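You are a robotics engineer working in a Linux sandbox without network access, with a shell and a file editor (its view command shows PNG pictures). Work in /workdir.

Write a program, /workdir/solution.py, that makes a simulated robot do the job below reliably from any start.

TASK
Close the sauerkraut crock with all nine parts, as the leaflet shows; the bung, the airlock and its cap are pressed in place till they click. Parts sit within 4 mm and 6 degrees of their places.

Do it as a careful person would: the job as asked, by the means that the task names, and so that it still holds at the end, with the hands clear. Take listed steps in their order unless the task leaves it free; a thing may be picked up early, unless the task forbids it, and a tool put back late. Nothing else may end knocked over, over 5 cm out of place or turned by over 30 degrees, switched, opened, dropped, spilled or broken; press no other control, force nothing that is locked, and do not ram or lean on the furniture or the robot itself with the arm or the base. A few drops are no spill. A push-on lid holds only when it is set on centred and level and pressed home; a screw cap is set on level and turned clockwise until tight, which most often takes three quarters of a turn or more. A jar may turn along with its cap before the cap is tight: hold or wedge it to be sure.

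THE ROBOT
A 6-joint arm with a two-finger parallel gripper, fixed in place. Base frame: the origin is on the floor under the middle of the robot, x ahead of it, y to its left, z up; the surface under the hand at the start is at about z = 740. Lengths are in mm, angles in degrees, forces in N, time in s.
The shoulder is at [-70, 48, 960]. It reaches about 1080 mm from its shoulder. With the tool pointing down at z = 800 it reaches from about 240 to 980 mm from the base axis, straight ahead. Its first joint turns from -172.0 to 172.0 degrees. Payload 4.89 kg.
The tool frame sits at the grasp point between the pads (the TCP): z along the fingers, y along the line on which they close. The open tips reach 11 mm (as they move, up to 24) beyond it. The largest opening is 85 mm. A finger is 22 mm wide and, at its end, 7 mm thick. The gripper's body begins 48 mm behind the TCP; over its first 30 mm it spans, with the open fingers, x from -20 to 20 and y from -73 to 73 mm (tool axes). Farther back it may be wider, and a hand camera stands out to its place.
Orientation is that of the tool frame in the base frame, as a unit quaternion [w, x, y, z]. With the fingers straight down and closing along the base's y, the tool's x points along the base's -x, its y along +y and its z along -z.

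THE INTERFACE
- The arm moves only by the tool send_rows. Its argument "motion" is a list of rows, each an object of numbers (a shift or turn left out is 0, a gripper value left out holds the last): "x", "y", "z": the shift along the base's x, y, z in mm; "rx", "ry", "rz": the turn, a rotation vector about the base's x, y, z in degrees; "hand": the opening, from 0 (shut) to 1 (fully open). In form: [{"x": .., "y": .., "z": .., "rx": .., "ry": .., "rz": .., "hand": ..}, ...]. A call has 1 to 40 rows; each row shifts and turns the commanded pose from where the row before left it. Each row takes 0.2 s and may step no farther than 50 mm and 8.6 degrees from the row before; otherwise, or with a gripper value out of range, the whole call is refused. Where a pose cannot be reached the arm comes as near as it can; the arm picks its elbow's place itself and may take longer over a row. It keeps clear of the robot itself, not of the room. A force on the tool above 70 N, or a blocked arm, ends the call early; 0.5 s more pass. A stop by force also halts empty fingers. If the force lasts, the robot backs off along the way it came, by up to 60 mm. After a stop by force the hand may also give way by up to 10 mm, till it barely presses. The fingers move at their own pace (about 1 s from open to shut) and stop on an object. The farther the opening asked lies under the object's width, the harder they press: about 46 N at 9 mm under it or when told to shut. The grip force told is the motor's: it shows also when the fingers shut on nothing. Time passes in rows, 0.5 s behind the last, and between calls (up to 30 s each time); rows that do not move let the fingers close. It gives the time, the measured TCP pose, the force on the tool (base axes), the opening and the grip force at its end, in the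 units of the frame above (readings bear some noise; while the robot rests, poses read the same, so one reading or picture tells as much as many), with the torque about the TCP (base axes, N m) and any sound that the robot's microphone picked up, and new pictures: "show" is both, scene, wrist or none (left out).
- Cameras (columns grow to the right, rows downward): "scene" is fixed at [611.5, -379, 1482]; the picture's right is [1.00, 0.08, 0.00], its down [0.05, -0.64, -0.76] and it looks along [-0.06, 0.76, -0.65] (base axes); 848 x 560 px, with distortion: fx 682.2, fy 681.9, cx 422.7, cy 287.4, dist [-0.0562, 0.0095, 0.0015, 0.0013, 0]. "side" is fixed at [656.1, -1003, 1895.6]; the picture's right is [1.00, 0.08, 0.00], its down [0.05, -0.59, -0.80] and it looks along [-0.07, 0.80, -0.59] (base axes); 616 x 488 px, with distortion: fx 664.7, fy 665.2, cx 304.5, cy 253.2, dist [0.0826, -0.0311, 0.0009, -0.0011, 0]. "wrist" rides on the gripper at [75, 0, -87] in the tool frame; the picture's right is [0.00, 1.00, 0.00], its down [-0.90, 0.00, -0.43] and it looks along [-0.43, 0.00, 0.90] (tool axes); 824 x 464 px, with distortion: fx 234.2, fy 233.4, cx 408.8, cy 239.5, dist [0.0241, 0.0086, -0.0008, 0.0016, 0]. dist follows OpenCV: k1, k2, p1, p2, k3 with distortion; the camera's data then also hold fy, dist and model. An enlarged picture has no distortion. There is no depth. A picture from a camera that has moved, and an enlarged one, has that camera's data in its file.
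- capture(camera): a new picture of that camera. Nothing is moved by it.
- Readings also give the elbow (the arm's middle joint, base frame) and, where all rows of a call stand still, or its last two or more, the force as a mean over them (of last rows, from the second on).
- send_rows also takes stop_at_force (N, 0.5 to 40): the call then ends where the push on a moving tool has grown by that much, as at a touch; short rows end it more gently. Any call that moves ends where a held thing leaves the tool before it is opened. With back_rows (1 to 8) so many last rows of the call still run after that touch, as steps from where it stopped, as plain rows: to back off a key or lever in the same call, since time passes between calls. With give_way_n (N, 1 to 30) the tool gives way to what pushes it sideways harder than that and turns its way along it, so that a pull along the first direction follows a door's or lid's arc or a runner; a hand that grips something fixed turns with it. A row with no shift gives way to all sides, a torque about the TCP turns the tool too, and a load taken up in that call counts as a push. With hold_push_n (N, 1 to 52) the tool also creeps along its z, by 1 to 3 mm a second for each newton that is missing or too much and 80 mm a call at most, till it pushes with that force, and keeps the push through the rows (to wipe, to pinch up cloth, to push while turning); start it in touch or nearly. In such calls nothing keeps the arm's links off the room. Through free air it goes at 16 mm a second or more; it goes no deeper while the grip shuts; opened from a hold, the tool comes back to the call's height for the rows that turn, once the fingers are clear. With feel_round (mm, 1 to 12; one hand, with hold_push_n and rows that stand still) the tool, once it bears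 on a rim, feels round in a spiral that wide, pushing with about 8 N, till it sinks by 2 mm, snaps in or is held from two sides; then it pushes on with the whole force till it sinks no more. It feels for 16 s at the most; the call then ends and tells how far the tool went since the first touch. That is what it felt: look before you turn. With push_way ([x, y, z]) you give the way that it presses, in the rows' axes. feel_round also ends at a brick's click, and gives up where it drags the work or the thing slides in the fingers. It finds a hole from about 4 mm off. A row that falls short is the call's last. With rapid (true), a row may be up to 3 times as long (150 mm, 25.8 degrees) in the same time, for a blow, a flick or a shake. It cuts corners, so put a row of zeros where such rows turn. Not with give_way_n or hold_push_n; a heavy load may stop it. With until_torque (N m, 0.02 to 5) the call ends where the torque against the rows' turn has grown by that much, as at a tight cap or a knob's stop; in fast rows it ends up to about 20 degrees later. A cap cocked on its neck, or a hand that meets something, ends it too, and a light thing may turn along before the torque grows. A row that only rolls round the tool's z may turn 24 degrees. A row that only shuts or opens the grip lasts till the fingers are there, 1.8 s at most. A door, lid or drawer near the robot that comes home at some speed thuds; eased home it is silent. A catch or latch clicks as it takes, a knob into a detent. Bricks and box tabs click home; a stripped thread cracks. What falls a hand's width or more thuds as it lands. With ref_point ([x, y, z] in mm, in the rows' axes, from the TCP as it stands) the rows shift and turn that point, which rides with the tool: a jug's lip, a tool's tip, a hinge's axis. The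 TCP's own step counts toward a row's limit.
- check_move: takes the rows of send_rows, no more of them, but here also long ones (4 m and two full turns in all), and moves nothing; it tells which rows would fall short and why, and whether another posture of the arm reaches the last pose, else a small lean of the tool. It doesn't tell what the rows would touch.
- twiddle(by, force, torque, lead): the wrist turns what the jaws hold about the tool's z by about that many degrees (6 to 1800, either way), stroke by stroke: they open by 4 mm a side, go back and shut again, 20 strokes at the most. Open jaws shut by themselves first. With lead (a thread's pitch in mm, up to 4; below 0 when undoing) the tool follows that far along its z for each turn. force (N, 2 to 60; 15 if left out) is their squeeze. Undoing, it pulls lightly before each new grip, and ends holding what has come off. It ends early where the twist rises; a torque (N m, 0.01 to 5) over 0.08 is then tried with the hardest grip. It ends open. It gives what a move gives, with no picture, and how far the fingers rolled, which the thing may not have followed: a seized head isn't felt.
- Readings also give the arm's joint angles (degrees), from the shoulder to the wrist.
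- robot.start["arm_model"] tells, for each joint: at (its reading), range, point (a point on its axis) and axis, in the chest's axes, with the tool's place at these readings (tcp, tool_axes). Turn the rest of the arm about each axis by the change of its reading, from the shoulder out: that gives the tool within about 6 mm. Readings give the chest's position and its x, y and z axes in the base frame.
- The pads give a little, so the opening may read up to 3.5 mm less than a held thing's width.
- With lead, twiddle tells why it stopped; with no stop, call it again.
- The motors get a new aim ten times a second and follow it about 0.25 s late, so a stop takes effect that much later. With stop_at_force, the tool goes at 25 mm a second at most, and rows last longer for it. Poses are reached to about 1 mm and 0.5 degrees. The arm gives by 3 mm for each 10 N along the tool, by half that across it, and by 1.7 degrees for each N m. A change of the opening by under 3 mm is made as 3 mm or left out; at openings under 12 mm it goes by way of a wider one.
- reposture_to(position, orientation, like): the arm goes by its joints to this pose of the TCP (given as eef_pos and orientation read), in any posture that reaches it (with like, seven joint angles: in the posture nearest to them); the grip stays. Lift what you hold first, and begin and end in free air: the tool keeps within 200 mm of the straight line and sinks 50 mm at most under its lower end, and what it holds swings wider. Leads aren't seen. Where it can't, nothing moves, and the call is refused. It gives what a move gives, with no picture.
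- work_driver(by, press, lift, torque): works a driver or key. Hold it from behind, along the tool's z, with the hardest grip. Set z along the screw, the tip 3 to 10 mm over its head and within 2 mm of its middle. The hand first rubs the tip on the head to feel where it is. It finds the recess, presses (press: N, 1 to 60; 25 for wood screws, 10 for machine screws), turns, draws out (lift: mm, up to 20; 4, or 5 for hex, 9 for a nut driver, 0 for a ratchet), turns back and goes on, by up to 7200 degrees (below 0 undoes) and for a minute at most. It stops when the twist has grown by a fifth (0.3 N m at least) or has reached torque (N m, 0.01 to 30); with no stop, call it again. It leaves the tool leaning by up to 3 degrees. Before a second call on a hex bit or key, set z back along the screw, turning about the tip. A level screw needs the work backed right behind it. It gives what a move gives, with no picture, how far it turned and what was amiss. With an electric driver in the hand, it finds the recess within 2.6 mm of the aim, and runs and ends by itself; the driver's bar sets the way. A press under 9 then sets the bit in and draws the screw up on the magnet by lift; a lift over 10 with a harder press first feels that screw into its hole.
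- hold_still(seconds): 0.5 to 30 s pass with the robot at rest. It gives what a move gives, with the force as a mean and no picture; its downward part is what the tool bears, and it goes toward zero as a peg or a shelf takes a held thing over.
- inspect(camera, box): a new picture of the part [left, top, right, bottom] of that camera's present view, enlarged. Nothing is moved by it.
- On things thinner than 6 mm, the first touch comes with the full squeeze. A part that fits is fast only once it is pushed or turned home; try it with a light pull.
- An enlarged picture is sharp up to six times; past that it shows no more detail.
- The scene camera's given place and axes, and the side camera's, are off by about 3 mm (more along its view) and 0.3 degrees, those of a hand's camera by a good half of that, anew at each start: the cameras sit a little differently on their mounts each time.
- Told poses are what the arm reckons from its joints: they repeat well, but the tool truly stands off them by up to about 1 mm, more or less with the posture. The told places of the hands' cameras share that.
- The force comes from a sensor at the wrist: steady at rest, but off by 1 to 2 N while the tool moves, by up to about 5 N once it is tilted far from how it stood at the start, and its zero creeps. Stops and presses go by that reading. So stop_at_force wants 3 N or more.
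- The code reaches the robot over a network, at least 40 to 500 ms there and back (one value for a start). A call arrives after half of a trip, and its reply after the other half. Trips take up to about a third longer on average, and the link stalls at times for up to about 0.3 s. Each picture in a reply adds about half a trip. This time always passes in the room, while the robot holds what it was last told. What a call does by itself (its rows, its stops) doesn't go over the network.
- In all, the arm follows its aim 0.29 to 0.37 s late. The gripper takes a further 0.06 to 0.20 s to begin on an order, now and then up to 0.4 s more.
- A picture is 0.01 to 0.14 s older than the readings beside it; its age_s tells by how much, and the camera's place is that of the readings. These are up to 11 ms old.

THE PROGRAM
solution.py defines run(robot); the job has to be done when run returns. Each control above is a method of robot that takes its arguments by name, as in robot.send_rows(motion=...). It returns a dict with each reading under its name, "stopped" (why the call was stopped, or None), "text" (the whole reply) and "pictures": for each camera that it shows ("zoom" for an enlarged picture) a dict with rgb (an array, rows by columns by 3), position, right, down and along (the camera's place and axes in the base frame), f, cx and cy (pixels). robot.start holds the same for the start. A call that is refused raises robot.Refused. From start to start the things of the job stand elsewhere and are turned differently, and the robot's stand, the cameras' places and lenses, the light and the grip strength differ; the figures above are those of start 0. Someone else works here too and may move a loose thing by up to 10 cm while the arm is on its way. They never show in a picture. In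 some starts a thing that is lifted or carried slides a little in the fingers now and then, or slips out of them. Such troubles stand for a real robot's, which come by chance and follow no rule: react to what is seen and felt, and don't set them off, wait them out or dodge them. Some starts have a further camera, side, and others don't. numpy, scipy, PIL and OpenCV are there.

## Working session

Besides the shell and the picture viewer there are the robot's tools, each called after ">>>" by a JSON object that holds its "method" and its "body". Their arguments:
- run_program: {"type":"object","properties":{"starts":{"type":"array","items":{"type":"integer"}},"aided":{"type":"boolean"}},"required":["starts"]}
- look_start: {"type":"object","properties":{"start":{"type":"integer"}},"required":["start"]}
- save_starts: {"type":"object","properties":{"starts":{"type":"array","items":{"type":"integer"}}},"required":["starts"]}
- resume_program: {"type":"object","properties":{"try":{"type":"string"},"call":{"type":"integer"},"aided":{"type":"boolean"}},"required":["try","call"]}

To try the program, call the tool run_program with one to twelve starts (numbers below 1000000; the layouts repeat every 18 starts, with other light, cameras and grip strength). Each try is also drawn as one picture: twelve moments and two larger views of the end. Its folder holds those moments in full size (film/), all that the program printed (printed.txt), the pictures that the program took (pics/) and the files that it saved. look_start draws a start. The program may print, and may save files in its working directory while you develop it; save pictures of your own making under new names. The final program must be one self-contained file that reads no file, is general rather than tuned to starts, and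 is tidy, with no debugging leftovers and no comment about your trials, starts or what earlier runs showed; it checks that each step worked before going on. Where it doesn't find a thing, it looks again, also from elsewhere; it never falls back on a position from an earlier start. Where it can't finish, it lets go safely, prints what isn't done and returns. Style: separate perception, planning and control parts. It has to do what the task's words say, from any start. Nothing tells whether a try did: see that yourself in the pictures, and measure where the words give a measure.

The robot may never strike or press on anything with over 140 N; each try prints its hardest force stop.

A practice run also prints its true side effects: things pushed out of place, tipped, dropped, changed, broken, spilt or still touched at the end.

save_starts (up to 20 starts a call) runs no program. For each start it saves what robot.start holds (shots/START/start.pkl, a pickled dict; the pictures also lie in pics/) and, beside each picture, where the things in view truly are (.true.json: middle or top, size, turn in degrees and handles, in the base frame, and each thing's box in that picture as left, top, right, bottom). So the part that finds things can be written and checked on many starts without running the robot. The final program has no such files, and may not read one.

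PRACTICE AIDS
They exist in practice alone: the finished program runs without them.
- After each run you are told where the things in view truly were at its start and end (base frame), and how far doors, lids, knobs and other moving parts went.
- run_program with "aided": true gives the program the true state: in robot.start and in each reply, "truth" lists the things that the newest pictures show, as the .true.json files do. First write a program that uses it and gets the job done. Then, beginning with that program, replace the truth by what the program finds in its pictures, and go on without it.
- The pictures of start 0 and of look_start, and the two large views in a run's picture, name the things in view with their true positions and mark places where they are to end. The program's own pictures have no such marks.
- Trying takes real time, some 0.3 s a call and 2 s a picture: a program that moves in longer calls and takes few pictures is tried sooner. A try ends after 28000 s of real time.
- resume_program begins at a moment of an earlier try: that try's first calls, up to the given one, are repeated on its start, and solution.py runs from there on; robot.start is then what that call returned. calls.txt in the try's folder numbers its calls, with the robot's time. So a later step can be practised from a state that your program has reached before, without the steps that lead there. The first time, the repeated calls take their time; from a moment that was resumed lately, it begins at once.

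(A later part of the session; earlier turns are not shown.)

```bash
cd /workdir && cat src/80_job.py src/65_lookout.py
```

```text
# ======================================================================================
# The job
# ======================================================================================

TRIES = 10                  # for each part


class Job:
    """Puts the parts in one after the other, and goes on only when the last one is seen to be home."""

    def __init__(self, robot):
        kinematics = Kinematics(robot.start)
        self.world, self.arm = World(), Arm(robot)
        self.parking = self.arm.tool
        self.eyes = Eyes(robot, self.arm, kinematics)
        self.planner = Planner(self.world, kinematics, self.eyes.whole["scene"].pose.p)
        self.mover = Mover(self.arm, self.world, self.planner)
        self.lookout = Lookout(self.world, self.eyes, self.planner, self.mover)
        self.handler = Handler(self.world, self.planner, self.mover, self.lookout)

    def get_bearings(self):
        """Find the things on the table, and measure the crock."""
        for _ in range(3):
            try:
                self.lookout.survey()
                self.lookout.study_crock()
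                return
            except Trouble as trouble:
                print(f"first look: {trouble}")
        raise Trouble("the crock and its parts can't be made out")

    def fetch(self, name, is_lost):
        """Get a part into the hand, unless it sits in its seat. If need be, it is laid out better first."""
        world = self.world
        for _ in range(4):
            views, is_lost = self.lookout.find_and_study(name, is_lost), False
            if world.is_near_home(name) and self.lookout.see_at_seat(name) and (
                    world.is_home(name) or world.is_entered(name)):
                return
            grip, station = self.planner.transfer(name, self.arm.tool, self.planner.place)
            if grip is not None:
                self.handler.take(name, grip, station, views)
                return
            if not (self.lay_out(name, views) or any(self.lay_out(other, self.lookout.find_and_study(other))
                                                     for other in world.neighbours(name, 50))):
                self.handler.shove(name)
        raise Trouble("no grip suits both its place and its seat")

    def lay_out(self, name, views):
        """Move a part to a free piece of the mat; tell whether there was a way to."""
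        grip, station = self.planner.transfer(name, self.arm.tool, self.planner.rest)
        if grip is not None:
            self.handler.take(name, grip, station, views)
            self.handler.set_down()
        return grip is not None

    def secure(self, name, snaps):
        """See that a part is home; press it if it has to click and hasn't since `snaps` were counted."""
        world, seat = self.world, SEATS[kind_of(name)]
        for presses in range(4):
            is_seen = self.lookout.see_at_seat(name)
            if seat.clicks and self.arm.snaps > snaps:
                if not (is_seen and world.is_home(name)):
                    world.loose[name] = Body(SHAPES[name], world.seats(name)[0])
                return
            if not is_seen:
                raise Trouble("it isn't in its seat")
            if world.is_home(name) and (not seat.clicks or presses == 3):
                return
            if not world.is_entered(name) or presses == 3:
                raise Trouble("it sits badly")
            self.handler.press_home(name)

    def recover(self, name, trouble):
        """Bring the hand and the world's picture in order after a trouble; tell whether to search for the part."""
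        is_lost = bool(self.world.held) and not self.handler.is_holding()
        if is_lost:
            self.world.carry(self.arm.tool)
            self.world.slips.append((self.world.held, self.world.grip.width, self.world.grip.cost))
            self.world.held = None
        self.mover.back_off()
        if not self.world.held:
            self.arm.set_opening(FULL_OPENING)
        elif self.world.held != name or isinstance(trouble, BadHold):
            self.handler.set_down()
        if isinstance(trouble, (CrockMoved, Jam)):
            self.lookout.study_crock()
        elif isinstance(trouble, Blocked):
            self.lookout.study_neighbours(name)
        return is_lost or isinstance(trouble, Missed) and not self.world.is_on_crock(name)

    def install(self, name):
        snaps, trouble = self.arm.snaps, None
        for _ in range(TRIES):
            try:
                is_lost = trouble is not None and self.recover(name, trouble)
                is_retry = bool(self.world.held)
                has_clicked = SEATS[kind_of(name)].clicks and self.arm.snaps > snaps
                if not (is_retry or has_clicked):
                    self.fetch(name, is_lost)
                if self.world.held:
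                    self.handler.put(name, is_retry)
                self.secure(name, snaps)
                self.world.seated.append(name)
                return
            except Trouble as new_trouble:
                trouble = new_trouble
                print(f"{name}: {trouble}")
        raise Trouble(f"gave up on the {name}")

    def recheck(self, name):
        """See that a part wasn't pushed off its place by the one after it."""
        self.world.seated.remove(name)
        self.install(name)

    def retire(self):
        """Set down what the hand still holds, and lift the hand clear of everything."""
        self.mover.back_off()
        if self.handler.is_holding():
            self.handler.set_down()
        self.arm.set_opening(FULL_OPENING)
        if "mat" in self.world.fixed:
            self.mover.go(self.parking, 120)

    def run(self):
        try:
            self.get_bearings()
            for name in ORDER:
                self.install(name)
                if name == "weight 2":
                    self.recheck("weight 1")
        except Trouble as trouble:
            print(f"Stopping: {trouble}.")
        for _ in range(3):
            try:
                self.retire()
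                break
            except Trouble as trouble:
                print(f"drawing back: {trouble}")
        missing = [name for name in ORDER if name not in self.world.seated]
        print(f"Not done: {', '.join(missing)}." if missing else "The crock is closed.")


def run(robot):
    Job(robot).run()
# ======================================================================================
# Skills: looking from the right places
# ======================================================================================

CLOSE = COARSE[1:] + FINE
OVERVIEW_SHIFTS = ((0, 0), (90, 70), (-90, -70))    # along and across the mat, so that each round sees from elsewhere


class CrockMoved(Trouble):
    """The crock isn't seen where it was."""


class Missed(Trouble):
    """A part isn't where it was thought to be."""


class Lookout:
    """Moves the hand camera about, and keeps the world's picture up to date."""

    def __init__(self, world, eyes, planner, mover):
        self.world, self.eyes, self.planner, self.mover, self.arm = world, eyes, planner, mover, mover.arm
        self.shifts = itertools.cycle(OVERVIEW_SHIFTS)
        self.close_looks = []   # (name, the camera's place)

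    def overviews(self):
        """Pictures of the whole work area, from four places over the mat."""
        mat, views = self.world.fixed["mat"].pose @ Pose(p=(*next(self.shifts), 0)), []
        stops = sorted((-330, -110, 110, 330), reverse=bool(mat.local(self.arm.tool.p)[0] > 0))
        for i, along in enumerate(stops):
            self.mover.go(self.planner.viewpoint(mat.apply((along, -55, 0)), 480, self.arm.tool,
                                                 lambda tool: 9 * (1 - abs(tool.R[:, 1] @ mat.R[:, 0]))), 290)
            if not self.eyes.is_calibrated:
                self.eyes.calibrate_wrist(views)
            for near, far in ((-310, -60), (-60, 200)):
                views.append(self.eyes.picture("wrist", mat.apply([(along, near, 0), (along, far, 0)]), 0.8))
            along = stops[i - 2] * 1.15
            views.append(self.eyes.picture("scene", mat.apply(
                [(along + a, b, 0) for a in (-140, 140) for b in (-300, 190)]), 1.5))
        return views

    def survey(self):
        """Find the mat, the leaflet and the loose things."""
        whole = self.eyes.picture("scene", slack=3)
        mat = find_mat(whole) or find_mat(self.eyes.picture("wrist"))
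        if mat is None:
            raise Trouble("the work board isn't in sight")
        self.world.fixed["mat"] = mat
        self.identify(self.overviews(), whole)

    def identify(self, views, whole):
        """Large and plain things come first: they set the scene camera, and aren't then taken for the others."""
        world = self.world
        wrist, scene = ([view for view in views if view.camera == camera] for camera in ("wrist", "scene"))
        world.fixed["mat"] = fit_body(wrist, world.fixed["mat"], (6, 6, 0), 0, 1, ((14, 3, 30),) + ROUGH).body
        self.eyes.balance([*views, whole], world.fixed["mat"])
        leaflet = find_leaflet([*views, whole], world.fixed["mat"])
        if leaflet is not None:
            world.fixed["leaflet"] = leaflet
        for name in ("crock", "lid", "plate", "seal", "cap", "bung"):
            self.spot(name, wrist)
        if len(world.loose) > 2:
            self.eyes.calibrate_scene(scene, list(world.loose.values()))
        for name in ("crock", "lid", "plate", "seal", "weight 1", "weight 2", "cap", "bung", "airlock"):
            self.spot(name, views)
        cloth = find_cloth(views, self.world)
        if cloth is not None:
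            self.world.fixed["cloth"] = cloth
        for name in ("holder", "float"):
            self.spot(name, views)

    def spot(self, name, views):
        """Find a thing anywhere in the views; tell whether it was found."""
        world = self.world
        perches = [world.loose[other] for other in world.members("crock") if name in world.handled]
        fit = find(views, kind_of(name), world, world.hiders(*world.members(name)), perches)
        if fit is None:
            return False
        self._update(name, fit.body)
        return True

    def _update(self, name, body):
        if name == "crock" and name in self.world.loose:
            old = self.world.loose[name].pose
            self.world.move_crock(body.pose @ Pose(turn(Z, 0 if old.R[:, 0] @ body.pose.R[:, 0] > 0 else 180)))
        else:
            self.world.loose[name] = body

    def review(self, name, views):
        """Find those other parts anew that no longer lie where they did."""
        world = self.world
        for other in [part for part in ORDER if part in world.loose and part not in (name, world.held, *world.seated)]:
            fit = fit_body(views, world.loose[other], 3, 5, 0, ROUGH, world.hiders(other, name))
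            if fit.scores and fit.score < FAIR:
                del world.loose[other]
                self.spot(other, views)

    def _sweeps(self, name, last):
        """Views to search in: around the place where a thing was last, and then of the whole table."""
        world = self.world
        if last is not None:
            place = np.r_[last.middle[:2], world.ground(last.middle) + 20]
            self.mover.go(self.planner.viewpoint(place, 400, self.arm.tool), 130)
            around = place + [(x, y, 0) for x in (-150, 150) for y in (-150, 150)]
            yield [self.eyes.picture("wrist", around, 0.6), self.eyes.picture("scene", around, 1.2)]
        views = self.overviews()
        self.review(name, views)
        yield views
        if "cloth" in world.fixed:      # it may have been taken for a piece of the cloth
            cloth = world.fixed.pop("cloth")
            yield views
            world.fixed["cloth"] = cloth

    def search(self, name):
        """Look for a thing till a close look bears a find out, and give the views of that look."""
        last = self.world.loose.get(name)
        for views in self._sweeps(name, last):
            for _ in range(3):
                if not self.spot(name, views):
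                    break
                try:
                    return self.study(name, SURE)
                except Trouble:
                    self._update(name, last or self.world.loose[name])
        raise Missed("it isn't in sight")

    def study(self, name, least_score):
        """Take a close look at a loose thing, each time from elsewhere, and give the views that show it."""
        world, kind = self.world, kind_of(name)
        body = world.shell() if name == "crock" else world.loose[name]

        def taste(tool):
            eye = tool.apply(CAMERA_PLACE)
            repeats = sum(length(eye - earlier) < 70 for other, earlier in self.close_looks if other == name)
            return repeats + 12 * (50 < body.tilt < 130) * abs(abs(tool.R @ SIGHT @ body.pose.axis) - 0.65)

        distance = max(200, 2.6 * world.loose[name].shape.radius) + (130 if world.held else 0)
        self.mover.go(self.planner.viewpoint(body.middle, distance, self.arm.tool, taste,
                                             world.hiders(*world.members(name))))
        views = [self.eyes.close_up("wrist", [body], 16), self.eyes.close_up("scene", [body], 16, 1.2)]
        self.close_looks.append((name, views[0].pose.p))
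        if world.held:
            for view in views:
                view.blockers.append(world.loose[world.held])
        hiders = world.hiders("cloth", *world.members(name))
        guesses = guesses_at(body.pose.apply(heart(kind)), kind, world)
        fit = recognise(views, kind, [guesses[0].at(body.pose), *guesses], hiders, CLOSE)
        if kind == "weight" and name in world.handled:
            fit = right_side_up(views, fit, guesses, hiders, CLOSE)
        is_unmoved = length(fit.body.middle - world.loose[name].middle) < 5
        if fit.score < least_score or not (is_unmoved or is_credible(fit, views, kind, hiders)):
            world.mirages.append((kind, world.loose[name].middle))
            raise Trouble("it isn't where it was")
        self._update(name, fit.body)
        return views

    def find_and_study(self, name, is_lost=False):
        if name in self.world.loose and not is_lost:
            try:
                return self.study(name, FAIR)
            except Trouble as trouble:
                print(f"{name}: {trouble}; looking again")
        return self.search(name)

    def study_neighbours(self, name):
        """Look again at the parts that may have been moved up to one."""
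        for other in self.world.neighbours(name, 130):
            with contextlib.suppress(Trouble):
                self.find_and_study(other)

    def study_crock(self):
        """Measure the crock from two sides."""
        views = self.find_and_study("crock")
        shell, first = self.world.shell(), views[0].pose.p
        self.mover.go(self.planner.viewpoint(shell.middle + 30 * Z, 390 if self.world.held else 260, self.arm.tool,
                                             lambda tool: -length(tool.apply(CAMERA_PLACE) - first) / 60))
        views.append(self.eyes.close_up("wrist", [shell], 8))
        self._measure_crock(views, 2, 2, 2)

    def _measure_crock(self, views, shift, tilt, spin):
        """Fit the crock with what closes it, and set the scene camera (the second view) by it."""
        world = self.world
        fit = fit_body(views, world.shell(), shift, tilt, spin, CLOSE, world.hiders(*world.members("crock")))
        if fit.score < SURE:
            raise CrockMoved("the crock isn't where it was")
        world.move_crock(fit.body.pose)
        if fit.scores.get(views[1], 0) > SURE:
            self.eyes.correct("scene", Pose(p=-fit.shifts[views[1]]), views[1:2])
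            views[1].slack = 0.25

    def confirm(self, name, views):
        """A last look at a part under the hand; gives how far it lies from where it was thought to."""
        body = self.world.loose[name]
        fresh = [self.eyes.close_up("wrist", [body], 8, 0.1), self.eyes.close_up("scene", [body], 12, 1.2)]
        fit = fit_body(views + fresh, body, 2, 3, 0 if body.shape.is_round else 2, FINE, self.world.hiders(name))
        if max([fit.scores[view] for view in fresh if view in fit.scores] or [1]) < min(SURE, 0.6 * fit.score):
            raise Missed("it has been moved")
        if right_way_round(views + fresh, fit, kind_of(name), FINE, self.world.hiders(name), 5) is not fit:
            raise Trouble("it lies the other way round")
        self.world.loose[name] = fit.body
        return fit.body.pose @ body.pose.inverse()

    def see_at_seat(self, name):
        """Measure a part that is over or in its seat, and its support in the same pictures."""
        world, support = self.world, SEATS[kind_of(name)].support
        part, base = world.loose[name], world.loose[support]
        mouth = Body(SHAPES["cap"], base.pose @ along_axis(base.shape.height - 16))
        shown = [part, mouth if support in ("lid", "bung") else base]
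        views = [self.eyes.close_up("wrist", shown, 7, 0.05), self.eyes.close_up("scene", shown, 9, 0.6)]
        self._measure_crock(views, (2, 2, 0.8), 0.7, 0.5)
        if support != "crock":
            fit = fit_body(views, world.loose[support], 0.7, 0.7, 0, FINE, world.hiders(support))
            if fit.score > FAIR:
                world.loose[support] = fit.body

        shape = part.shape
        if world.held == "bung":
            part = Body(Squashed(shape, min(1.0, (self.arm.opening + 0.5) / shape.size[1])), part.pose)
        spin = 0 if shape.is_round else 2
        fit = fit_body(views, part, 2.5, 4, spin, CLOSE, world.hiders(name))
        if fit.score < FAIR:
            wide = fit_body(views, part, 6, 10, 3 * spin, ((18, 3, 60),) + COARSE + FINE, world.hiders(name))
            fit = max(fit, wide, key=lambda one: one.score)
        if world.held:
            fit = right_way_round(views, fit, kind_of(name), FINE, world.hiders(name), 15)
        elif fit.score >= SURE:
            # Pictures tell little about a small tilt: take the part as lying flat where that fits as well.
            flat = fit.body.pose.turned(swing(fit.body.pose.axis, world.loose[support].pose.axis), fit.body.middle)
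            flat = fit_body(views, fit.body.at(flat), 1.5, 0.3, spin, FINE, world.hiders(name))
            fit = flat if flat.score > 0.94 * fit.score else fit
        if fit.score < SURE:
            return False
        world.loose[name] = Body(shape, fit.body.pose)
        return True
```

```bash
cd /workdir && cat src/20_shapes.py && cat src/25_robot.py && cat t32.py && cat x_log.py && cat rs.sh && cat x_resume.py && ls runs | tail -30
```

```text
# ======================================================================================
# Shapes of the things
# ======================================================================================

def _crock_handles():
    corners = [(72, -22.5, 70.5), (85.5, -15, 70.5), (85.5, 15, 70.5), (72, 22.5, 70.5)]
    return [rod(np.multiply(a, (side, 1, 1)), np.multiply(b, (side, 1, 1)), 4.8)
            for side in (-1, 1) for a, b in zip(corners, corners[1:])]


def _half_moon(radius, gap):
    start = np.degrees(np.arcsin(gap / radius))
    return [radius * heading(a)[:2] for a in np.linspace(start, 180 - start, 17)]


def _rounded_rectangle(half_length, half_width, radius):
    return [np.multiply((half_length - radius, half_width - radius), np.sign(heading(corner + 45)[:2]))
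            + radius * heading(corner + a)[:2] for corner in (0, 90, 180, 270) for a in (0, 30, 60, 90)]


MAT_LENGTH, MAT_WIDTH, MAT_HEIGHT = 840.0, 280.0, 12.0
LEAFLET_WIDTH, LEAFLET_LEAN = 420.0, 27.0
CROCK_BODY = Round([(0, 0), (71.3, 0), (71.3, 90), (80, 90), (80, 103.2), (79.2, 104), (75.3, 104), (74.5, 103.2),
                    (74.5, 100), (64.8, 100), (64, 99.2), (64, 55), (0, 55)], faint=(1, 2, 11))
SHAPES = {
    "crock": Shape([CROCK_BODY] + _crock_handles(), round_about_z=False),
    "bowl": Shape([CROCK_BODY]),
    "handles": Shape(_crock_handles(), round_about_z=False),
    "plate": Shape([Round([(0, 0), (60.3, 0), (61.5, 1.2), (61.5, 4.8), (60.3, 6), (8, 6), (8, 34), (6, 36),
                           (0, 36)])]),
    "weight": Shape([Prism(_half_moon(59, 12), 2, 16, rounding=2), box((-17.5, 26.6, 13.6), (17.5, 37.9, 34), 2.2)],
                    round_about_z=False),
    "seal": Shape([Round([(65.3, 0.3), (73.5, 0.3), (73.5, 10.2), (72.7, 11), (66.1, 11), (65.3, 10.2)])]),
    "lid": Shape([Round([(10.4, 0), (63.5, 0), (63.5, 7), (77.2, 7), (78, 7.8), (78, 16.2), (77.2, 17), (22, 17),
                         (22, 36.2), (21.2, 37), (11.5, 37), (10.4, 35.9)])]),
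    "bung": Shape([Round([(4.7, 0), (8.3, 0), (10, 1.8), (10, 12), (14.2, 12), (15, 12.8), (15, 23.2), (14.2, 24),
                          (5.9, 24), (4.7, 22.8)])]),
    "airlock": Shape([Round([(0, 0), (3.2, 0), (4.2, 1), (4.2, 20), (17.2, 20), (18, 20.8), (18, 68), (15, 68),
                             (15, 24), (4.4, 24), (4.4, 57), (3.2, 58.2), (0, 58.2)])]),
    "float": Shape([Round([(7.5, 0), (9.8, 0), (10.5, 0.7), (10.5, 30.7), (10.5, 33.3), (9.8, 34), (0, 34), (0, 31),
                           (7.5, 31)])]),
    "cap": Shape([Round([(18.5, 0), (21, 0), (21.5, 0.5), (21.5, 7.5), (21.5, 11.2), (20.7, 12), (0, 12), (0, 7.5),
                         (18.5, 7.5)])]),
    "holder": Shape([Round([(5, 0), (16, 0), (16, 15.2), (15.2, 16), (6, 16), (5, 15)])]),
    "mat": Shape([Prism(_rounded_rectangle(MAT_LENGTH / 2, MAT_WIDTH / 2, 20), 0, MAT_HEIGHT)], round_about_z=False),
    "sheet": Shape([box((-LEAFLET_WIDTH / 2, 0, -0.2), (LEAFLET_WIDTH / 2, 297, 0))], round_about_z=False),
    "leaflet": Shape([Prism([(-5, 0), (190, 0), (140, 268), (130, 268)], -LEAFLET_WIDTH / 2 - 6, LEAFLET_WIDTH / 2 + 6,
                            Pose(np.column_stack([Y, Z, X])))], round_about_z=False),
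}


# ======================================================================================
# The robot's own shape and reach
# ======================================================================================

FULL_OPENING = 85.0
PAD_LENGTH, PAD_HALF_WIDTH, PAD_THICKNESS = 37.5, 11.0, 7.0
FINGERS_DOWN = turn(Y, 180)
CAMERA_PLACE = np.array([75.0, 0.0, -87.6])


def tip_reach(opening):
    """How far the finger tips lie beyond the TCP; they swing forward as they close."""
    return float(np.sqrt(57.15 ** 2 - (opening / 2 - 4.9) ** 2) - 32.3)


def pad_boxes(opening):
    half, tip = opening / 2, tip_reach(opening)
    return [box((-PAD_HALF_WIDTH, side * half, tip - PAD_LENGTH), (PAD_HALF_WIDTH, side * (half + PAD_THICKNESS), tip))
            for side in (-1, 1)]


@functools.lru_cache(maxsize=None)
def hand_shape(opening):
    half, tip = opening / 2, tip_reach(opening)
    knuckle = np.array([(half + 1, tip - 38), (half + 15, tip - 38), (half + 31, tip - 47),
                        (63 + 0.25 * half, -63 - 0.4 * half), (60, -78 - 0.4 * half), (7, -84)])
    solids = pad_boxes(opening)
    for side in (-1, 1):
        solids.append(box((-8, side * (half + 6), tip - 40), (8, side * (half + 13.7), tip - 6.5)))
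        outline = cv2.convexHull(np.float32(knuckle * (side, 1)))[:, 0]
        solids.append(Prism(outline, -18, 18, Pose(np.column_stack([Y, Z, X]))))
    solids += [box((-15, -42, -100), (15, 42, -48)), rod((0, 0, -100), (0, 0, -200), 39),
               box((-55, -25, -122), (-30, 25, -83)), box((36, -6, -127), (70, 6, -103))]
    return Shape(solids, round_about_z=False)


@functools.lru_cache(maxsize=None)
def hand_points(opening):
    """Points on the hand, each with the room it needs: little at the tips, more toward the wrist."""
    solids = hand_shape(opening).solids + [box((63, -15, -119), (99, 15, -82))]
    points = np.vstack([solid.surface(5 if i < 2 else 14)[0] for i, solid in enumerate(solids)])
    return points, np.interp(tip_reach(opening) - points[:, 2], (10, 40, 100), (1.0, 3.0, 8.0))


class Kinematics:
    """The arm in its working posture: elbow up, wrist out. Joints are numbered from 0, at the base."""

    def __init__(self, start):
        model = start["arm_model"]
        moving = [i for i, axis in enumerate(model["axis"]) if length(axis) > 0.5]
        points = np.array(model["point"])[moving] + start["chest position"]
        axes = np.array(model["axis"])[moving]
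        self.limits = np.array(model["range"])[moving]
        self.base = points[0]
        self.sideways = (points - self.base) @ axes[1]
        self.upper, self.fore = (length(np.cross(points[i + 1] - points[i], axes[1])) for i in (1, 2))
        self.wrist = -(points[5] - points[4]) @ axes[4]
        self.hand = (np.add(model["tcp"], start["chest position"]) - points[4]) @ axes[5]
        self.barred = []    # joint angles that the robot wouldn't go to

    def joints(self, tool):
        """Joint angles for a tool pose; the arm is taken as stretched where it can't reach that far."""
        x, z = tool.R[:, 0], tool.R[:, 2]
        centre = tool.p - self.hand * z - self.base
        q0 = math.atan2(centre[1], centre[0]) - math.asin(min(1, self.sideways[4] / math.hypot(*centre[:2])))
        out, side = np.array([math.cos(q0), math.sin(q0), 0]), np.array([-math.sin(q0), math.cos(q0), 0])
        q4 = math.acos(min(1, max(-1, z @ side)))
        pitch = math.atan2(-z @ out, -z[2])
        link = math.cos(pitch) * out - math.sin(pitch) * Z
        radial, height = (centre - self.wrist * link) @ out, centre[2] - self.wrist * link[2]
        bend = (radial ** 2 + height ** 2 - self.upper ** 2 - self.fore ** 2) / (2 * self.upper * self.fore)
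        q2 = math.acos(min(1, max(-1, bend)))
        q1 = math.atan2(radial, height) - math.atan2(self.fore * math.sin(q2), self.upper + self.fore * math.cos(q2))
        q5 = math.atan2(tool.R[:, 1] @ link, -x @ link)
        return np.degrees([q0, q1, q2, q1 + q2 - pitch, q4, q5])

    def reaches(self, tool, spare=1.0):
        """Whether the pose lies clear of the joints' ends, the arm's dead points and the forearm."""
        q = self.joints(tool)
        return (np.all((q > self.limits[:, 0] + 6 * spare) & (q < self.limits[:, 1] - 6 * spare))
                and 12 + 10 * spare < q[2] < 140 and abs(q[4] - 90) < 68 - 6 * spare
                and (q[4] < 105 or self._room_at_forearm(tool) > 12 + 10 * spare)
                and (spare < 1 or all(np.abs(q - barred).max() > 12 for barred in self.barred)))

    def _room_at_forearm(self, tool):
        elbow, wrist, radius = self.links(tool)[2]
        offsets, span = tool.apply(hand_points(FULL_OPENING)[0][::3]) - elbow, wrist - elbow
        nearest = np.clip(offsets @ span / (span @ span), 0, 1)[:, None] * span
        return np.linalg.norm(offsets - nearest, axis=1).min() - radius

    def wrist_angles(self, tool):
        """The tool's attitude as pitch (toward the base), sideways swing and roll."""
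        q = self.joints(tool)
        return np.array([q[1] + q[2] - q[3], q[4], q[5]])

    def pose(self, position, angles):
        pitch, swing_angle, roll = angles
        offset = self.sideways[4] + self.hand * math.cos(math.radians(swing_angle))
        away = np.subtract(position, self.base)[:2]
        q0 = bearing(away) - math.degrees(math.asin(np.clip(offset / length(away), -1, 1)))
        return Pose(turn(Z, q0) @ turn(Y, pitch) @ turn(X, 90 - swing_angle) @ turn(Z, -roll) @ FINGERS_DOWN, position)

    def pose_within_reach(self, position, angles):
        """The same, but drawn in toward the base as far as it takes."""
        inward = unit(np.r_[(self.base - position)[:2], 0])
        poses = (self.pose(position + pull * inward, angles) for pull in range(0, 200, 10))
        return next((pose for pose in poses if self.reaches(pose, 0.7)), self.pose(position, angles))

    def links(self, tool):
        """The arm's links as (from, to, radius)."""
        q0, q1, q2, q3 = self.joints(tool)[:4]
        out, side = heading(q0), heading(q0 + 90)

        def direction(angle):
            return math.cos(math.radians(angle)) * Z + math.sin(math.radians(angle)) * out

        elbow = self.base + self.upper * direction(q1)
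        wrist = elbow + self.fore * direction(q1 + q2)
        link, wide = direction(q1 + q2 - q3 + 90), self.sideways[4] * side
        centre = wrist + wide + self.wrist * link
        return [(self.base + wide, elbow + wide, 58), (elbow - 30 * side, elbow + 1.3 * wide, 62), (elbow, wrist, 44),
                (wrist - 30 * side, wrist + wide, 44), (wrist + wide - 35 * link, centre, 44),
                (centre - 35 * tool.axis, centre + 60 * tool.axis, 44)]

    def points(self, tool, opening):
        """Points on the hand and in the arm, each with the room it needs."""
        points, room = hand_points(round(opening))
        links = self.links(tool)[2:]
        return (np.vstack([tool.apply(points)] + [np.linspace(a, b, 8) for a, b, _ in links]),
                np.r_[room, np.repeat(np.add([radius for _, _, radius in links], (34, 34, 15, 15)), 8)])

    def bodies(self, tool, opening):
        """The hand and the arm, as things that hide others."""
        return [Body(hand_shape(round(opening)), tool)] + [
            Body(Shape([rod(a, b, radius)]), Pose()) for a, b, radius in self.links(tool)]


# downhill offset (mm) of the plate and the weights from their places, over time
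import pickle,glob,sys,numpy as np,re
TILT={0:7.0,4:7.2,7:9.6,8:8.0,12:7.0}
d=np.array([-1,-1,0])/2**.5
for r in sorted(glob.glob(f'runs/{sys.argv[1]}_*')):
    s=int(r.split('start')[1])
    if s%18 not in TILT: continue
    t=np.radians(TILT[s%18]); ax=d*np.sin(t)+[0,0,np.cos(t)]
    L=pickle.load(open(r+'/log.pkl','rb')); times=[float(l.split()[1]) for l in open(r+'/calls.txt') if l.strip()]
    rows=[]
    for v in L['views']:
        if not v['truth']: continue
        g=lambda n:[np.array(x['centre']) for x in v['truth'] if x['name']==n]
        c=g('sauerkraut crock')
        if not c: continue
        c=c[0]; yaw=np.radians([x['yaw'] for x in v['truth'] if x['name']=='sauerkraut crock'][0])
        x=np.array([np.cos(yaw),np.sin(yaw),0]); x[2]=-(x@ax)/ax[2]; x/=np.linalg.norm(x); y=np.cross(ax,x)
        e=[np.nan]*4
        for p in g('press plate'):
            if np.linalg.norm(p-c-21*ax)<8: e[0]=(p-c-21*ax)@d
        for p in g('half-moon weight'):
            q=p-c-26*ax; sg=np.sign(q@y); q=q-35.5*sg*y
            if np.linalg.norm(q)<9: e[1 if sg>0 else 2]=q@d
        e[3]=c@d
        rows.append([times[v['call']-1]]+e)
    rows=np.array(rows); rows[:,4]-=rows[0,4]
    print(s,'tilt',TILT[s%18],' t: plate w+ w- crock')
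    out=[]
    for a in range(60,900,80):
        m=rows[(rows[:,0]>=a)&(rows[:,0]<a+80)]
        if len(m): out.append('%d: '%m[:,0].mean()+' '.join('%.1f'%np.nanmean(m[:,i]) if np.isfinite(m[:,i]).any() else '-' for i in (1,2,3,4)))
    print('   '+' | '.join(out))
    print('   ',[(m[1],m[2],'%.0f'%times[int(m[3])-1]) for m in re.finditer(r'^(secure|press_home) (\w+ ?\d?) ?\[call (\d+)',open(r+'/log.txt').read(),re.M) if m[1]=='press_home' or m[2].strip() in('plate','weight 1','weight 2','lid')])
# ---- development hooks ----
import pickle, time, traceback
LOG=dict(views=[],fits=[],events=[],snaps=[]); _T0=time.process_time(); _ROBOT=None; _CALL=[0]; _DEPTH=[0]; _TRUTH={}
_TXT=open('log.txt','w')
NAMES={'sauerkraut crock':'crock','press plate':'plate','half-moon weight':'weight','crock seal':'seal','crock lid':'lid','rubber bung':'bung','airlock':'airlock','airlock float':'float','airlock cap':'cap'}
np.set_printoptions(precision=1,suppress=True,linewidth=200)
def say(*a):
    _TXT.write(' '.join(f'{x:.2f}' if isinstance(x,(float,np.floating)) else str(x) for x in a)+'\n'); _TXT.flush()
def _pp(p): return (p.R,p.p)
def _db(b):
    if isinstance(b.shape.solids[0],Heap): return ([('H',vars(b.shape.solids[0]))],_pp(b.pose))
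    if isinstance(b.shape,Group): return ([('G',[_db(x) for x in b.shape.bodies])],_pp(b.pose))
    if isinstance(b.shape,Squashed): return ('bung',_pp(b.pose))
    for k,s in SHAPES.items():
        if s is b.shape: return (k,_pp(b.pose))
    return ([('R',s.outline,_pp(s.pose)) if isinstance(s,Round) else ('P',s.outline,s.bottom,s.top,_pp(s.pose)) for s in b.shape.solids],_pp(b.pose))
def _kind(b): d=_db(b)[0]; return d if isinstance(d,str) else 'other'
class _Spy:
    def __init__(s,r): s.r=r; s.start=r.start; s.Refused=r.Refused
    def __getattr__(s,n):
        def f(**k):
            r=getattr(s.r,n)(**k); _CALL[0]+=1
            if r.get('truth'): _TRUTH['last']=r['truth']
            if n=='send_rows':
                m=k['motion']; tot=np.array([sum(x.get(c,0) for x in m) for c in 'xyz']); o={a:(np.round(b,2) if a=='push_way' else b) for a,b in k.items() if a!='motion'}
                extra={a:b for a,b in r.items() if a not in s.start and a not in('mean force','mean torque','truth') and a[:4] not in('join','stop')}
                say(f'   #{_CALL[0]} t{r["time"]} rows',len(m),tot,'hand %.1f'%(m[0]['hand']*85) if 'hand' in m[0] else '',o or '','->',np.array(r['eef_pos']),'F',np.array(r.get('mean force',r['ft_force'])),'w',r['grip_width'],r['finger_force'],('TOUCH' if 'as was asked' in (r['stopped'] or '') else (r['stopped'] or '')[:100]),extra or '')
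            return r
        return f
_picture=Eyes.picture
def _pic(self,camera,points=None,slack=0.3):
    v=_picture(self,camera,points,slack); v.id=len(LOG['views']); T=v.told
    LOG['views'].append(dict(cam=camera,call=_CALL[0],tool=_pp(self.arm.tool),w=self.arm.opening,pose=_pp(v.pose),slack=slack,jpg=cv2.imencode('.jpg',v.rgb,[1,97,cv2.IMWRITE_JPEG_SAMPLING_FACTOR,cv2.IMWRITE_JPEG_SAMPLING_FACTOR_444])[1],truth=_TRUTH.pop('last',None),pic=dict(f=v.f,cx=v.centre[0],cy=v.centre[1],position=T.p,right=T.R[:,0],down=T.R[:,1],along=T.R[:,2])))
    return v
Eyes.picture=_pic
def _wrapfit(fn,name):
    def g(views,*a,**k):
        vs=[(v.id,_pp(v.pose),v.slack) for v in views]
        _DEPTH[0]+=1
        try: f=fn(views,*a,**k)
        finally: _DEPTH[0]-=1
        if _DEPTH[0]==0 and f is not None:
            def enc(x): return ('B',_db(x)) if isinstance(x,Body) else ('V',None) if name=='recognise' and x is a[1] else ('L',[_db(y) for y in x]) if isinstance(x,list) and x and isinstance(x[0],Body) else ('W',None) if isinstance(x,World) else ('V',x)
            LOG['fits'].append(dict(fn=name,views=vs,args=[enc(x) for x in a],kw={q:enc(x) for q,x in k.items()},out=_db(f.body),score=f.score))
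            d=''
            if isinstance(a[0],Body): d=f'moved {f.body.middle-a[0].middle} {length(rotvec(f.body.pose.R@a[0].pose.R.T)):.1f}deg'
            say(f'  fit{len(LOG["fits"])-1}',name,_kind(f.body),'v',[v[0] for v in vs] if len(vs)<6 else len(vs),f.score,[round(s,2) for s in f.scores.values()][:5],'mid',f.body.middle,'tilt %.1f yaw %.1f'%(f.body.tilt,bearing(f.body.pose.R[:,0])),d)
        return f
    return g
fit_body=_wrapfit(fit_body,'fit_body'); recognise=_wrapfit(recognise,'recognise'); find=_wrapfit(find,'find')
_JOB=[None]
def _trace(cls,n):
    fn=getattr(cls,n)
    def g(self,*a,**k):
        say(f'{n}',*[x for x in a if isinstance(x,(str,Trouble))],f'[call {_CALL[0]}, cpu {time.process_time()-_T0:.0f}]'); J=_JOB[0]; W=J.world
        LOG['snaps'].append(dict(fn=n,args=[x for x in a if isinstance(x,str)],call=_CALL[0],nfit=len(LOG['fits']),tool=_pp(J.arm.tool),w=J.arm.opening,fixed={q:_db(b) for q,b in W.fixed.items() if b},loose={q:_db(b) for q,b in W.loose.items()},seated=list(W.seated),mounts={q:_pp(m) for q,m in J.eyes.mounts.items()},gains=dict(J.eyes.gains),held=W.held,grip=W.grip and (_pp(W.grip.pose),W.grip.width)))
        try: r=fn(self,*a,**k)
        except Trouble as e:
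            if not hasattr(e,'told'): say('TROUBLE in',n,e); e.told=1
            raise
        if n=='transfer' and r[0]: g_,s=r; say('   grip pitch %.0f'%angle_between(g_.pose.axis,-Z),'w',g_.width,'p',g_.pose.p,'lean %.0f'%angle_between(s.tool.axis,-Z),'open',s.opening)
        elif n=='see_at_seat' and not W.held: say('   =>',a[0],r,np.array(W.misplacement(a[0])))
        return r
    setattr(cls,n,g)
for _c in (Job,Lookout,Handler):
    for _n,_f in list(vars(_c).items()):
        if callable(_f) and _n not in('run','is_holding','find_and_study','let_go','identify') and not _n.startswith('_'): _trace(_c,_n)
_trace(Planner,'transfer')
_print=print
def print(*a): say('PRINT',*a); _print(*a)
def run(robot):
    LOG['start']={k:v for k,v in robot.start.items() if k!='pictures'}
    try: _JOB[0]=Job(_Spy(robot)); _JOB[0].run()
    except Exception as e: say(traceback.format_exc()); print('EXC',repr(e))
    finally: import resource; say('end cpu',time.process_time()-_T0,'MB',resource.getrusage(0).ru_maxrss//1024); pickle.dump(LOG,open('log.pkl','wb'))
#!/bin/bash
# rs.sh RUN CALL name : build the resume harness to install one part
cat > x_e.py <<E2
RESUME=('$1',$2)
def experiment(J):
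    J.world.handled.add('$3')
    go_on(J,['$3'])
E2
python3 build.py x_log.py x_resume.py x_e.py
# ---- resume harness: RESUME=(run dir, call) ; experiment(job) is defined in the file after this one ----
def _mk(d):
    k,p=d
    if isinstance(k,str): return Body(SHAPES[k],Pose(*p))
    if k[0][0]=='H':
        h=Heap.__new__(Heap); vars(h).update(k[0][1]); return Body(Shape([h],False),Pose(*p))
    return Body(Shape([Round(s[1],Pose(*s[2])) if s[0]=='R' else Prism(s[1],s[2],s[3],Pose(*s[4])) for s in k],False),Pose(*p))
def resumed(robot):
    L=pickle.load(open(f'/workdir/runs/{RESUME[0]}/log.pkl','rb'))
    sn=[s for s in L['snaps'] if s['call']<=RESUME[1]][-1]
    spy=_Spy(robot); pics={c:robot.capture(camera=c)['pictures'][c] for c in ('scene','wrist')}
    spy.start={**L['start'],**robot.start,'pictures':pics,'arm_model':L['start']['arm_model'],'chest position':L['start']['chest position']}
    LOG['start']={k:v for k,v in spy.start.items() if k!='pictures'}
    J=_JOB[0]=Job(spy); W=J.world; J.parking=Pose(FINGERS_DOWN,L['start']['eef_pos']); J.arm.snaps=0
    W.fixed={k:_mk(b) for k,b in sn['fixed'].items()}; W.loose={k:_mk(b) for k,b in sn['loose'].items()}; W.seated=list(sn['seated']); W.handled=set(W.seated)
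    W.held=sn['held']; W.grip=sn['grip'] and Grip(Pose(*sn['grip'][0]),sn['grip'][1],1.0,2.0)
    J.eyes.mounts={k:Pose(*m) for k,m in sn['mounts'].items()}; J.eyes.is_calibrated=True
    J.eyes.gains=sn.get('gains',{})
    return J
def go_on(J,names):
    try:
        for n in names: J.install(n)
    except Trouble as t: print('stop',t)
    J.retire()
def run(robot):
    try: experiment(resumed(robot))
    except Exception as e: say(traceback.format_exc()); print('EXC',repr(e))
    finally: say('end cpu',time.process_time()-_T0); pickle.dump(LOG,open('log.pkl','wb'))
058_start20
058_start21
058_start23
058_start24
058_start28
058_start29
058_start31
059_start24
060_start119
060_start121
060_start122
060_start123
060_start124
060_start125
060_start144
060_start148
061_start127
061_start128
061_start129
061_start131
061_start132
061_start135
061_start152
061_start156
062_start128
062_start144
062_start148
062_start151
062_start152
062_start156
```

```bash
cd /workdir && export OMP_NUM_THREADS=1 && python3 t32.py 062; grep -n "install seal" -A75 runs/062_start152/log.txt | cut -c1-230 | head -110
```

```text
144 tilt 7.0  t: plate w+ w- crock
   100: -0.4 - - 0.0 | 174: -0.4 -1.7 - 0.0 | 267: -0.4 -1.7 -1.8 0.0 | 343: 0.3 -1.5 -1.8 0.0 | 416: 0.3 -0.8 -1.7 0.0 | 534: 1.7 1.2 0.3 0.7 | 568: 1.7 1.0 0.3 0.9 | 675: 2.4 1.2 1.0 1.4 | 735: 2.4 1.2 1.0 1.4 | 824: 2.4 2.3 1.5 1.4
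    [('secure', 'plate ', '130'), ('secure', 'weight 1', '219'), ('secure', 'weight 2', '272'), ('secure', 'weight 1', '288'), ('secure', 'lid ', '394'), ('press_home', 'bung ', '454'), ('press_home', 'airlock ', '612'), ('press_home', 'cap ', '780')]
148 tilt 7.2  t: plate w+ w- crock
   92: -1.9 - - 0.0 | 181: -1.9 - -3.6 0.0 | 260: -1.9 -3.3 -3.2 0.0 | 329: -1.9 -3.3 -3.2 0.0 | 419: -1.9 -2.6 -3.2 0.0 | 483: -1.6 -2.3 -2.5 0.0 | 584: 0.9 -0.5 -0.3 0.0 | 676: 1.4 0.7 0.7 0.0 | 738: 1.6 0.9 1.1 0.0 | 815: 2.3 1.6 1.1 0.0
    [('secure', 'plate ', '110'), ('secure', 'weight 1', '162'), ('secure', 'weight 1', '213'), ('secure', 'weight 2', '289'), ('secure', 'weight 1', '302'), ('secure', 'lid ', '386'), ('press_home', 'bung ', '494'), ('press_home', 'airlock ', '632'), ('press_home', 'cap ', '792')]
151 tilt 9.6  t: plate w+ w- crock
   92: -1.4 - - 0.0 | 170: -1.7 - -3.4 0.5 | 249: -1.4 -2.5 -3.4 0.7 | 328: -1.4 -2.4 -2.7 0.8 | 448: 0.7 1.1 0.2 1.4 | 489: 1.8 1.1 0.9 1.4 | 582: 2.9 2.5 3.0 1.4 | 645: 2.6 2.0 2.5 1.9
    [('secure', 'plate ', '106'), ('secure', 'weight 1', '163'), ('secure', 'weight 2', '221'), ('secure', 'weight 1', '232'), ('secure', 'lid ', '315'), ('press_home', 'bung ', '368'), ('press_home', 'airlock ', '505'), ('press_home', 'cap ', '637')]
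152 tilt 8.0  t: plate w+ w- crock
   99: -2.2 - - 0.0 | 181: -2.2 - -2.6 0.0 | 262: -2.2 -1.8 -2.6 0.0 | 347: -1.5 1.8 -2.7 1.4 | 407: -0.9 2.7 -2.3 1.4 | 502: -0.1 3.9 -1.3 2.1 | 564: 0.6 5.4 -0.6 2.1 | 657: -0.1 4.7 0.1 2.8 | 722: 0.0 4.7 0.1 2.8 | 805: 1.3 4.7 0.1 2.8
    [('secure', 'plate ', '131'), ('secure', 'weight 1', '191'), ('secure', 'weight 2', '247'), ('secure', 'weight 1', '264'), ('secure', 'lid ', '368'), ('press_home', 'bung ', '430'), ('press_home', 'airlock ', '564'), ('press_home', 'cap ', '758')]
156 tilt 7.0  t: plate w+ w- crock
   96: -1.9 - - 0.0 | 187: -1.9 -2.5 -2.4 0.0 | 257: -1.9 -2.5 -2.2 0.0 | 320: -1.7 -2.2 -1.5 0.0 | 417: -0.4 0.3 0.4 0.0 | 514: 1.9 1.3 1.8 0.0 | 580: 2.4 1.8 2.5 0.0 | 653: 2.7 2.8 3.3 0.0
    [('secure', 'plate ', '105'), ('secure', 'weight 1', '153'), ('secure', 'weight 2', '202'), ('secure', 'weight 1', '215'), ('secure', 'lid ', '298'), ('press_home', 'bung ', '347'), ('press_home', 'airlock ', '470'), ('press_home', 'cap ', '628')]
189:install seal [call 112, cpu 137]
190-fetch seal [call 112, cpu 137]
191-study seal [call 112, cpu 137]
192-   #113 t271.4 rows 17 [-181.6  353.8  -67.9]   -> [362.7 650.8 863.4] F [ 0.9 -0.5 -0. ] w 85.20 0.10  
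193-  fit53 recognise seal v [47, 48] 0.61 [0.59, 0.62] mid [342.8 639.7 758.3] tilt 0.4 yaw 0.0 
194-transfer seal [call 115, cpu 138]
195-   grip pitch 0 w 8.50 p [ 0.  69.4 30. ] lean 0 open 26.50
196-take seal [call 115, cpu 139]
197-   #116 t276.7 rows 8 [  3.  -76.2 -20.4]   -> [364.8 574.4 843. ] F [ 0.4 -0.5 -0.4] w 85.20 0.10  
198-confirm seal [call 116, cpu 139]
199-  fit54 fit_body seal v [47, 48, 49, 50] 0.61 [0.59, 0.62, 0.61, 0.63] mid [342.9 639.9 758.5] tilt 0.3 yaw 0.0 moved [0.2 0.2 0.2] 0.1deg
200-   #119 t280.6 rows 2 [0. 0. 0.] hand 26.5  -> [365.6 574.4 842.8] F [ 0.1 -0.8 -0.2] w 26.40 0.10  
201-   #120 t282.2 rows 3 [  0.1   0.2 -19.7]   -> [365.8 574.6 823.1] F [ 0.6 -1.3  0.1] w 26.40 0.10  
202-   #121 t285.3 rows 10 [ -0.2  -0.3 -40. ]  {'stop_at_force': 6} -> [365.8 574.8 783.6] F [-0.1 -0.4 -0.6] w 26.40 0.10  
203-   #122 t287.0 rows 3 [-0.2 -0.4 -0.4]   -> [365.8 574.7 783.6] F [-0.  -0.6 -0.3] w 26.40 0.00  
204-   #123 t289.2 rows 3 [0. 0. 0.] hand 2.5  -> [365.8 574.7 783.5] F [-0.1 -0.6 -0.3] w 7.70 44.40  
205-   #124 t291.0 rows 4 [ 0. -0. 18.]   -> [365.5 574.3 801.2] F [ 0.  -0.8 -0.4] w 7.70 45.30  
206-   #125 t293.0 rows 5 [ 0.3  0.4 41.9]   -> [365.5 574.2 843. ] F [ 0.2 -0.5 -0.6] w 7.70 45.10  
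207-put seal [call 125, cpu 139]
208-line_up seal [call 125, cpu 139]
209-   #126 t297.7 rows 17 [ 179.4 -317.5   66. ]   -> [545.  256.9 909.2] F [ 0.8 -0.5 -1. ] w 7.70 45.10  
210-see_at_seat seal [call 126, cpu 140]
211-  fit55 fit_body other v [51, 52] 0.61 [0.58, 0.65] mid [504.6 315.2 801.5] tilt 7.9 yaw 35.2 moved [ 0.   0.2 -0.1] 0.2deg
212-  fit56 fit_body seal v [51, 52] 0.53 [0.51, 0.56] mid [497.1 306.3 883.4] tilt 8.0 yaw -133.3 moved [ 0.5 -0.3 -0.8] 0.4deg
213-   #129 t301.5 rows 4 [  1.1   2.4 -16.8]   -> [546.1 258.8 892.2] F [ 1.5 -0.1 -0.6] w 7.70 44.90  
214-   #130 t303.1 rows 3 [0.  0.4 0.1]   -> [546.5 259.8 892.2] F [ 0.9  0.1 -0.8] w 7.70 44.50  
215-   #131 t304.8 rows 3 [-0.3 -0.3  0.1]   -> [546.5 259.8 892.3] F [ 0.9  0.2 -0.7] w 7.70 44.80  
216-   #132 t306.4 rows 3 [-0.3 -0.3  0.1]   -> [546.2 258.6 893.1] F [ 0.9  0.2 -0.8] w 7.70 44.50  
217-   #133 t310.3 rows 19 [  1.7   2.5 -18.5]  {'stop_at_force': 4} -> [547.1 259.5 880.4] F [ 1.1 -0.7 -0.3] w 8.00 29.50 TOUCH 
218-   #134 t311.9 rows 2 [0. 0. 0.] hand 17.5  -> [547.2 260.2 880.4] F [1.  0.2 0. ] w 17.70 0.00  
219-   #135 t313.7 rows 4 [-1.7 -1.7 17.8]   -> [545.7 258.4 899.1] F [ 0.3  0.2 -0.8] w 17.70 0.10  
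220-   #136 t315.8 rows 5 [-4.6 -4.3 45.8]   -> [540.8 253.9 944.8] F [ 0.5 -0.3 -0.9] w 17.70 0.00  
221-   #137 t318.2 rows 2 [0. 0. 0.] hand 85.0  -> [540.8 253.9 944.7] F [ 0.7 -0.2 -1.1] w 85.20 0.10  
222-secure seal [call 137, cpu 140]
223-see_at_seat seal [call 137, cpu 140]
224-  fit57 fit_body other v [53, 54] 0.66 [0.64, 0.67] mid [503.2 313.8 801.4] tilt 7.9 yaw 35.0 moved [-1.3 -1.4 -0.1] 0.2deg
225-  fit58 fit_body seal v [53, 54] 0.60 [0.59, 0.62] mid [498.7 309.5 854.9] tilt 8.0 yaw -133.4 moved [-0.8  0.4  0.4] 0.4deg
226-  fit59 fit_body seal v [53, 54] 0.61 [0.59, 0.63] mid [498.7 309.4 854.9] tilt 7.9 yaw -133.4 moved [ 0. -0.  0.] 0.2deg
227-   => seal True [1.2 0.2 0.2]
228-install lid [call 139, cpu 141]
229-fetch lid [call 139, cpu 141]
230-study lid [call 139, cpu 141]
231-   #140 t324.8 rows 17 [294.1 121.6 -65.6]   -> [834.6 375.8 878. ] F [ 0.8 -0.9  0.3] w 85.20 0.00  
232-  fit60 recognise lid v [55, 56] 0.66 [0.62, 0.7] mid [846.8 356.1 770.5] tilt 0.2 yaw -0.0 
233-transfer lid [call 142, cpu 142]
234-   grip pitch 0 w 44 p [-0.   0.  41.7] lean 0 open 62
235-take lid [call 142, cpu 142]
236-   #143 t329.5 rows 6 [ 12.5 -19.6 -24.2]   -> [847.7 356.  854.2] F [ 0.8 -0.5  0.1] w 85.20 0.00  
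237-confirm lid [call 143, cpu 142]
238-  fit61 fit_body lid v [55, 56, 57, 58] 0.66 [0.55, 0.71, 0.66, 0.72] mid [846.5 356.2 769.5] tilt 0.2 yaw -0.0 moved [-0.3  0.2 -1. ] 0.0deg
239-   #146 t333.0 rows 2 [0. 0. 0.] hand 62.0  -> [847.7 356.  854.3] F [ 0.8 -0.4  0.3] w 62.40 0.10  
240-   #147 t334.7 rows 3 [ -1.    0.3 -21.5]   -> [846.4 356.1 832.8] F [ 0.6 -0.5  0.6] w 62.40 0.00  
241-   #148 t337.9 rows 11 [  0.2   0.2 -40. ]  {'stop_at_force': 6} -> [846.5 355.9 793.6] F [ 0.8 -0.8  0.2] w 62.40 0.20  
242-   #149 t339.6 rows 3 [ 0.1  0.3 -0.6]   -> [846.7 356.9 792.8] F [ 0.3 -0.6  0. ] w 62.40 0.00  
243-   #150 t342.4 rows 3 [0. 0. 0.] hand 34.0  -> [846.2 356.7 792.6] F [-0.1 -0.7  0.6] w 42.30 51.50  
244-   #151 t344.3 rows 4 [ 0.2 -0.1 18. ]   -> [846.8 356.6 810.8] F [ 0.7 -0.4 -5.4] w 42.30 51.30  
245-   #152 t346.4 rows 5 [-0.  -0.3 42. ]   -> [846.6 356.4 852.2] F [ 0.6 -0.7 -4.8] w 42.30 51.20  
246-put lid [call 152, cpu 143]
247-line_up lid [call 152, cpu 143]
248-   #153 t351.6 rows 18 [-357.3  -56.7   74. ]   -> [489.  299.2 926.6] F [ 1.1 -0.3 -6. ] w 42.30 51.50  
249-see_at_seat lid [call 153, cpu 143]
250-  fit62 fit_body other v [59, 60] 0.62 [0.62] mid [503.7 313.4 804.8] tilt 8.2 yaw 35.1 moved [ 0.8 -0.  -0.2] 0.3deg
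251-  fit63 fit_body lid v [59, 60] 0.73 [0.74, 0.71] mid [491.2 301.2 904.6] tilt 7.9 yaw 122.4 moved [-0.2  0.   0.8] 0.3deg
252-   #156 t355.2 rows 4 [  3.8   3.3 -19. ]   -> [493.2 302.5 907.8] F [ 1.  -1.2 -5.8] w 42.30 51.20  
253-   #157 t356.8 rows 3 [-0.3 -0.  -0.2]   -> [492.7 302.6 907.2] F [ 0.7 -1.  -6.1] w 42.30 51.60  
254-   #158 t361.2 rows 21 [  3.6   3.5 -20. ]  {'stop_at_force': 4} -> [495.3 305.4 893.7] F [ 1.2 -1.1 -5.2] w 42.30 51.30 TOUCH 
255-   #159 t362.8 rows 2 [0. 0. 0.] hand 53.0  -> [495.3 305.4 893.9] F [ 1.  -0.9 -1.1] w 53.20 0.10  
256-   #160 t364.4 rows 3 [-3.1 -3.2 17.4]   -> [492.9 302.4 910.5] F [ 1.  -0.3 -0.8] w 53.20 0.00  
257-   #161 t366.5 rows 5 [-9.  -9.  48.5]   -> [483.6 292.6 959.4] F [ 0.6 -0.7 -0.9] w 53.20 0.00  
258-   #162 t368.5 rows 2 [0. 0. 0.] hand 85.0  -> [483.6 292.6 959.3] F [ 0.9 -0.6 -1.1] w 85.20 0.10  
259-secure lid [call 162, cpu 144]
260-see_at_seat lid [call 162, cpu 144]
261-  fit64 fit_body other v [61, 62] 0.80 [0.9, 0.71] mid [503.4 312.7 805. ] tilt 8.1 yaw 35.1 moved [-0.3 -0.7  0.2] 0.0deg
262-  fit65 fit_body lid v [61, 62] 0.76 [0.74, 0.79] mid [497.7 307.1 870.9] tilt 7.8 yaw 122.3 moved [ 0.2 -0.2 -0.8] 0.3deg
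263-  fit66 fit_body lid v [61, 62] 0.76 [0.73, 0.78] mid [497.7 307.1 870.9] tilt 7.8 yaw 122.3 moved [ 0. -0. -0.] 0.4deg
264-   => lid True [ 0.8 -0.4  0.4]
```

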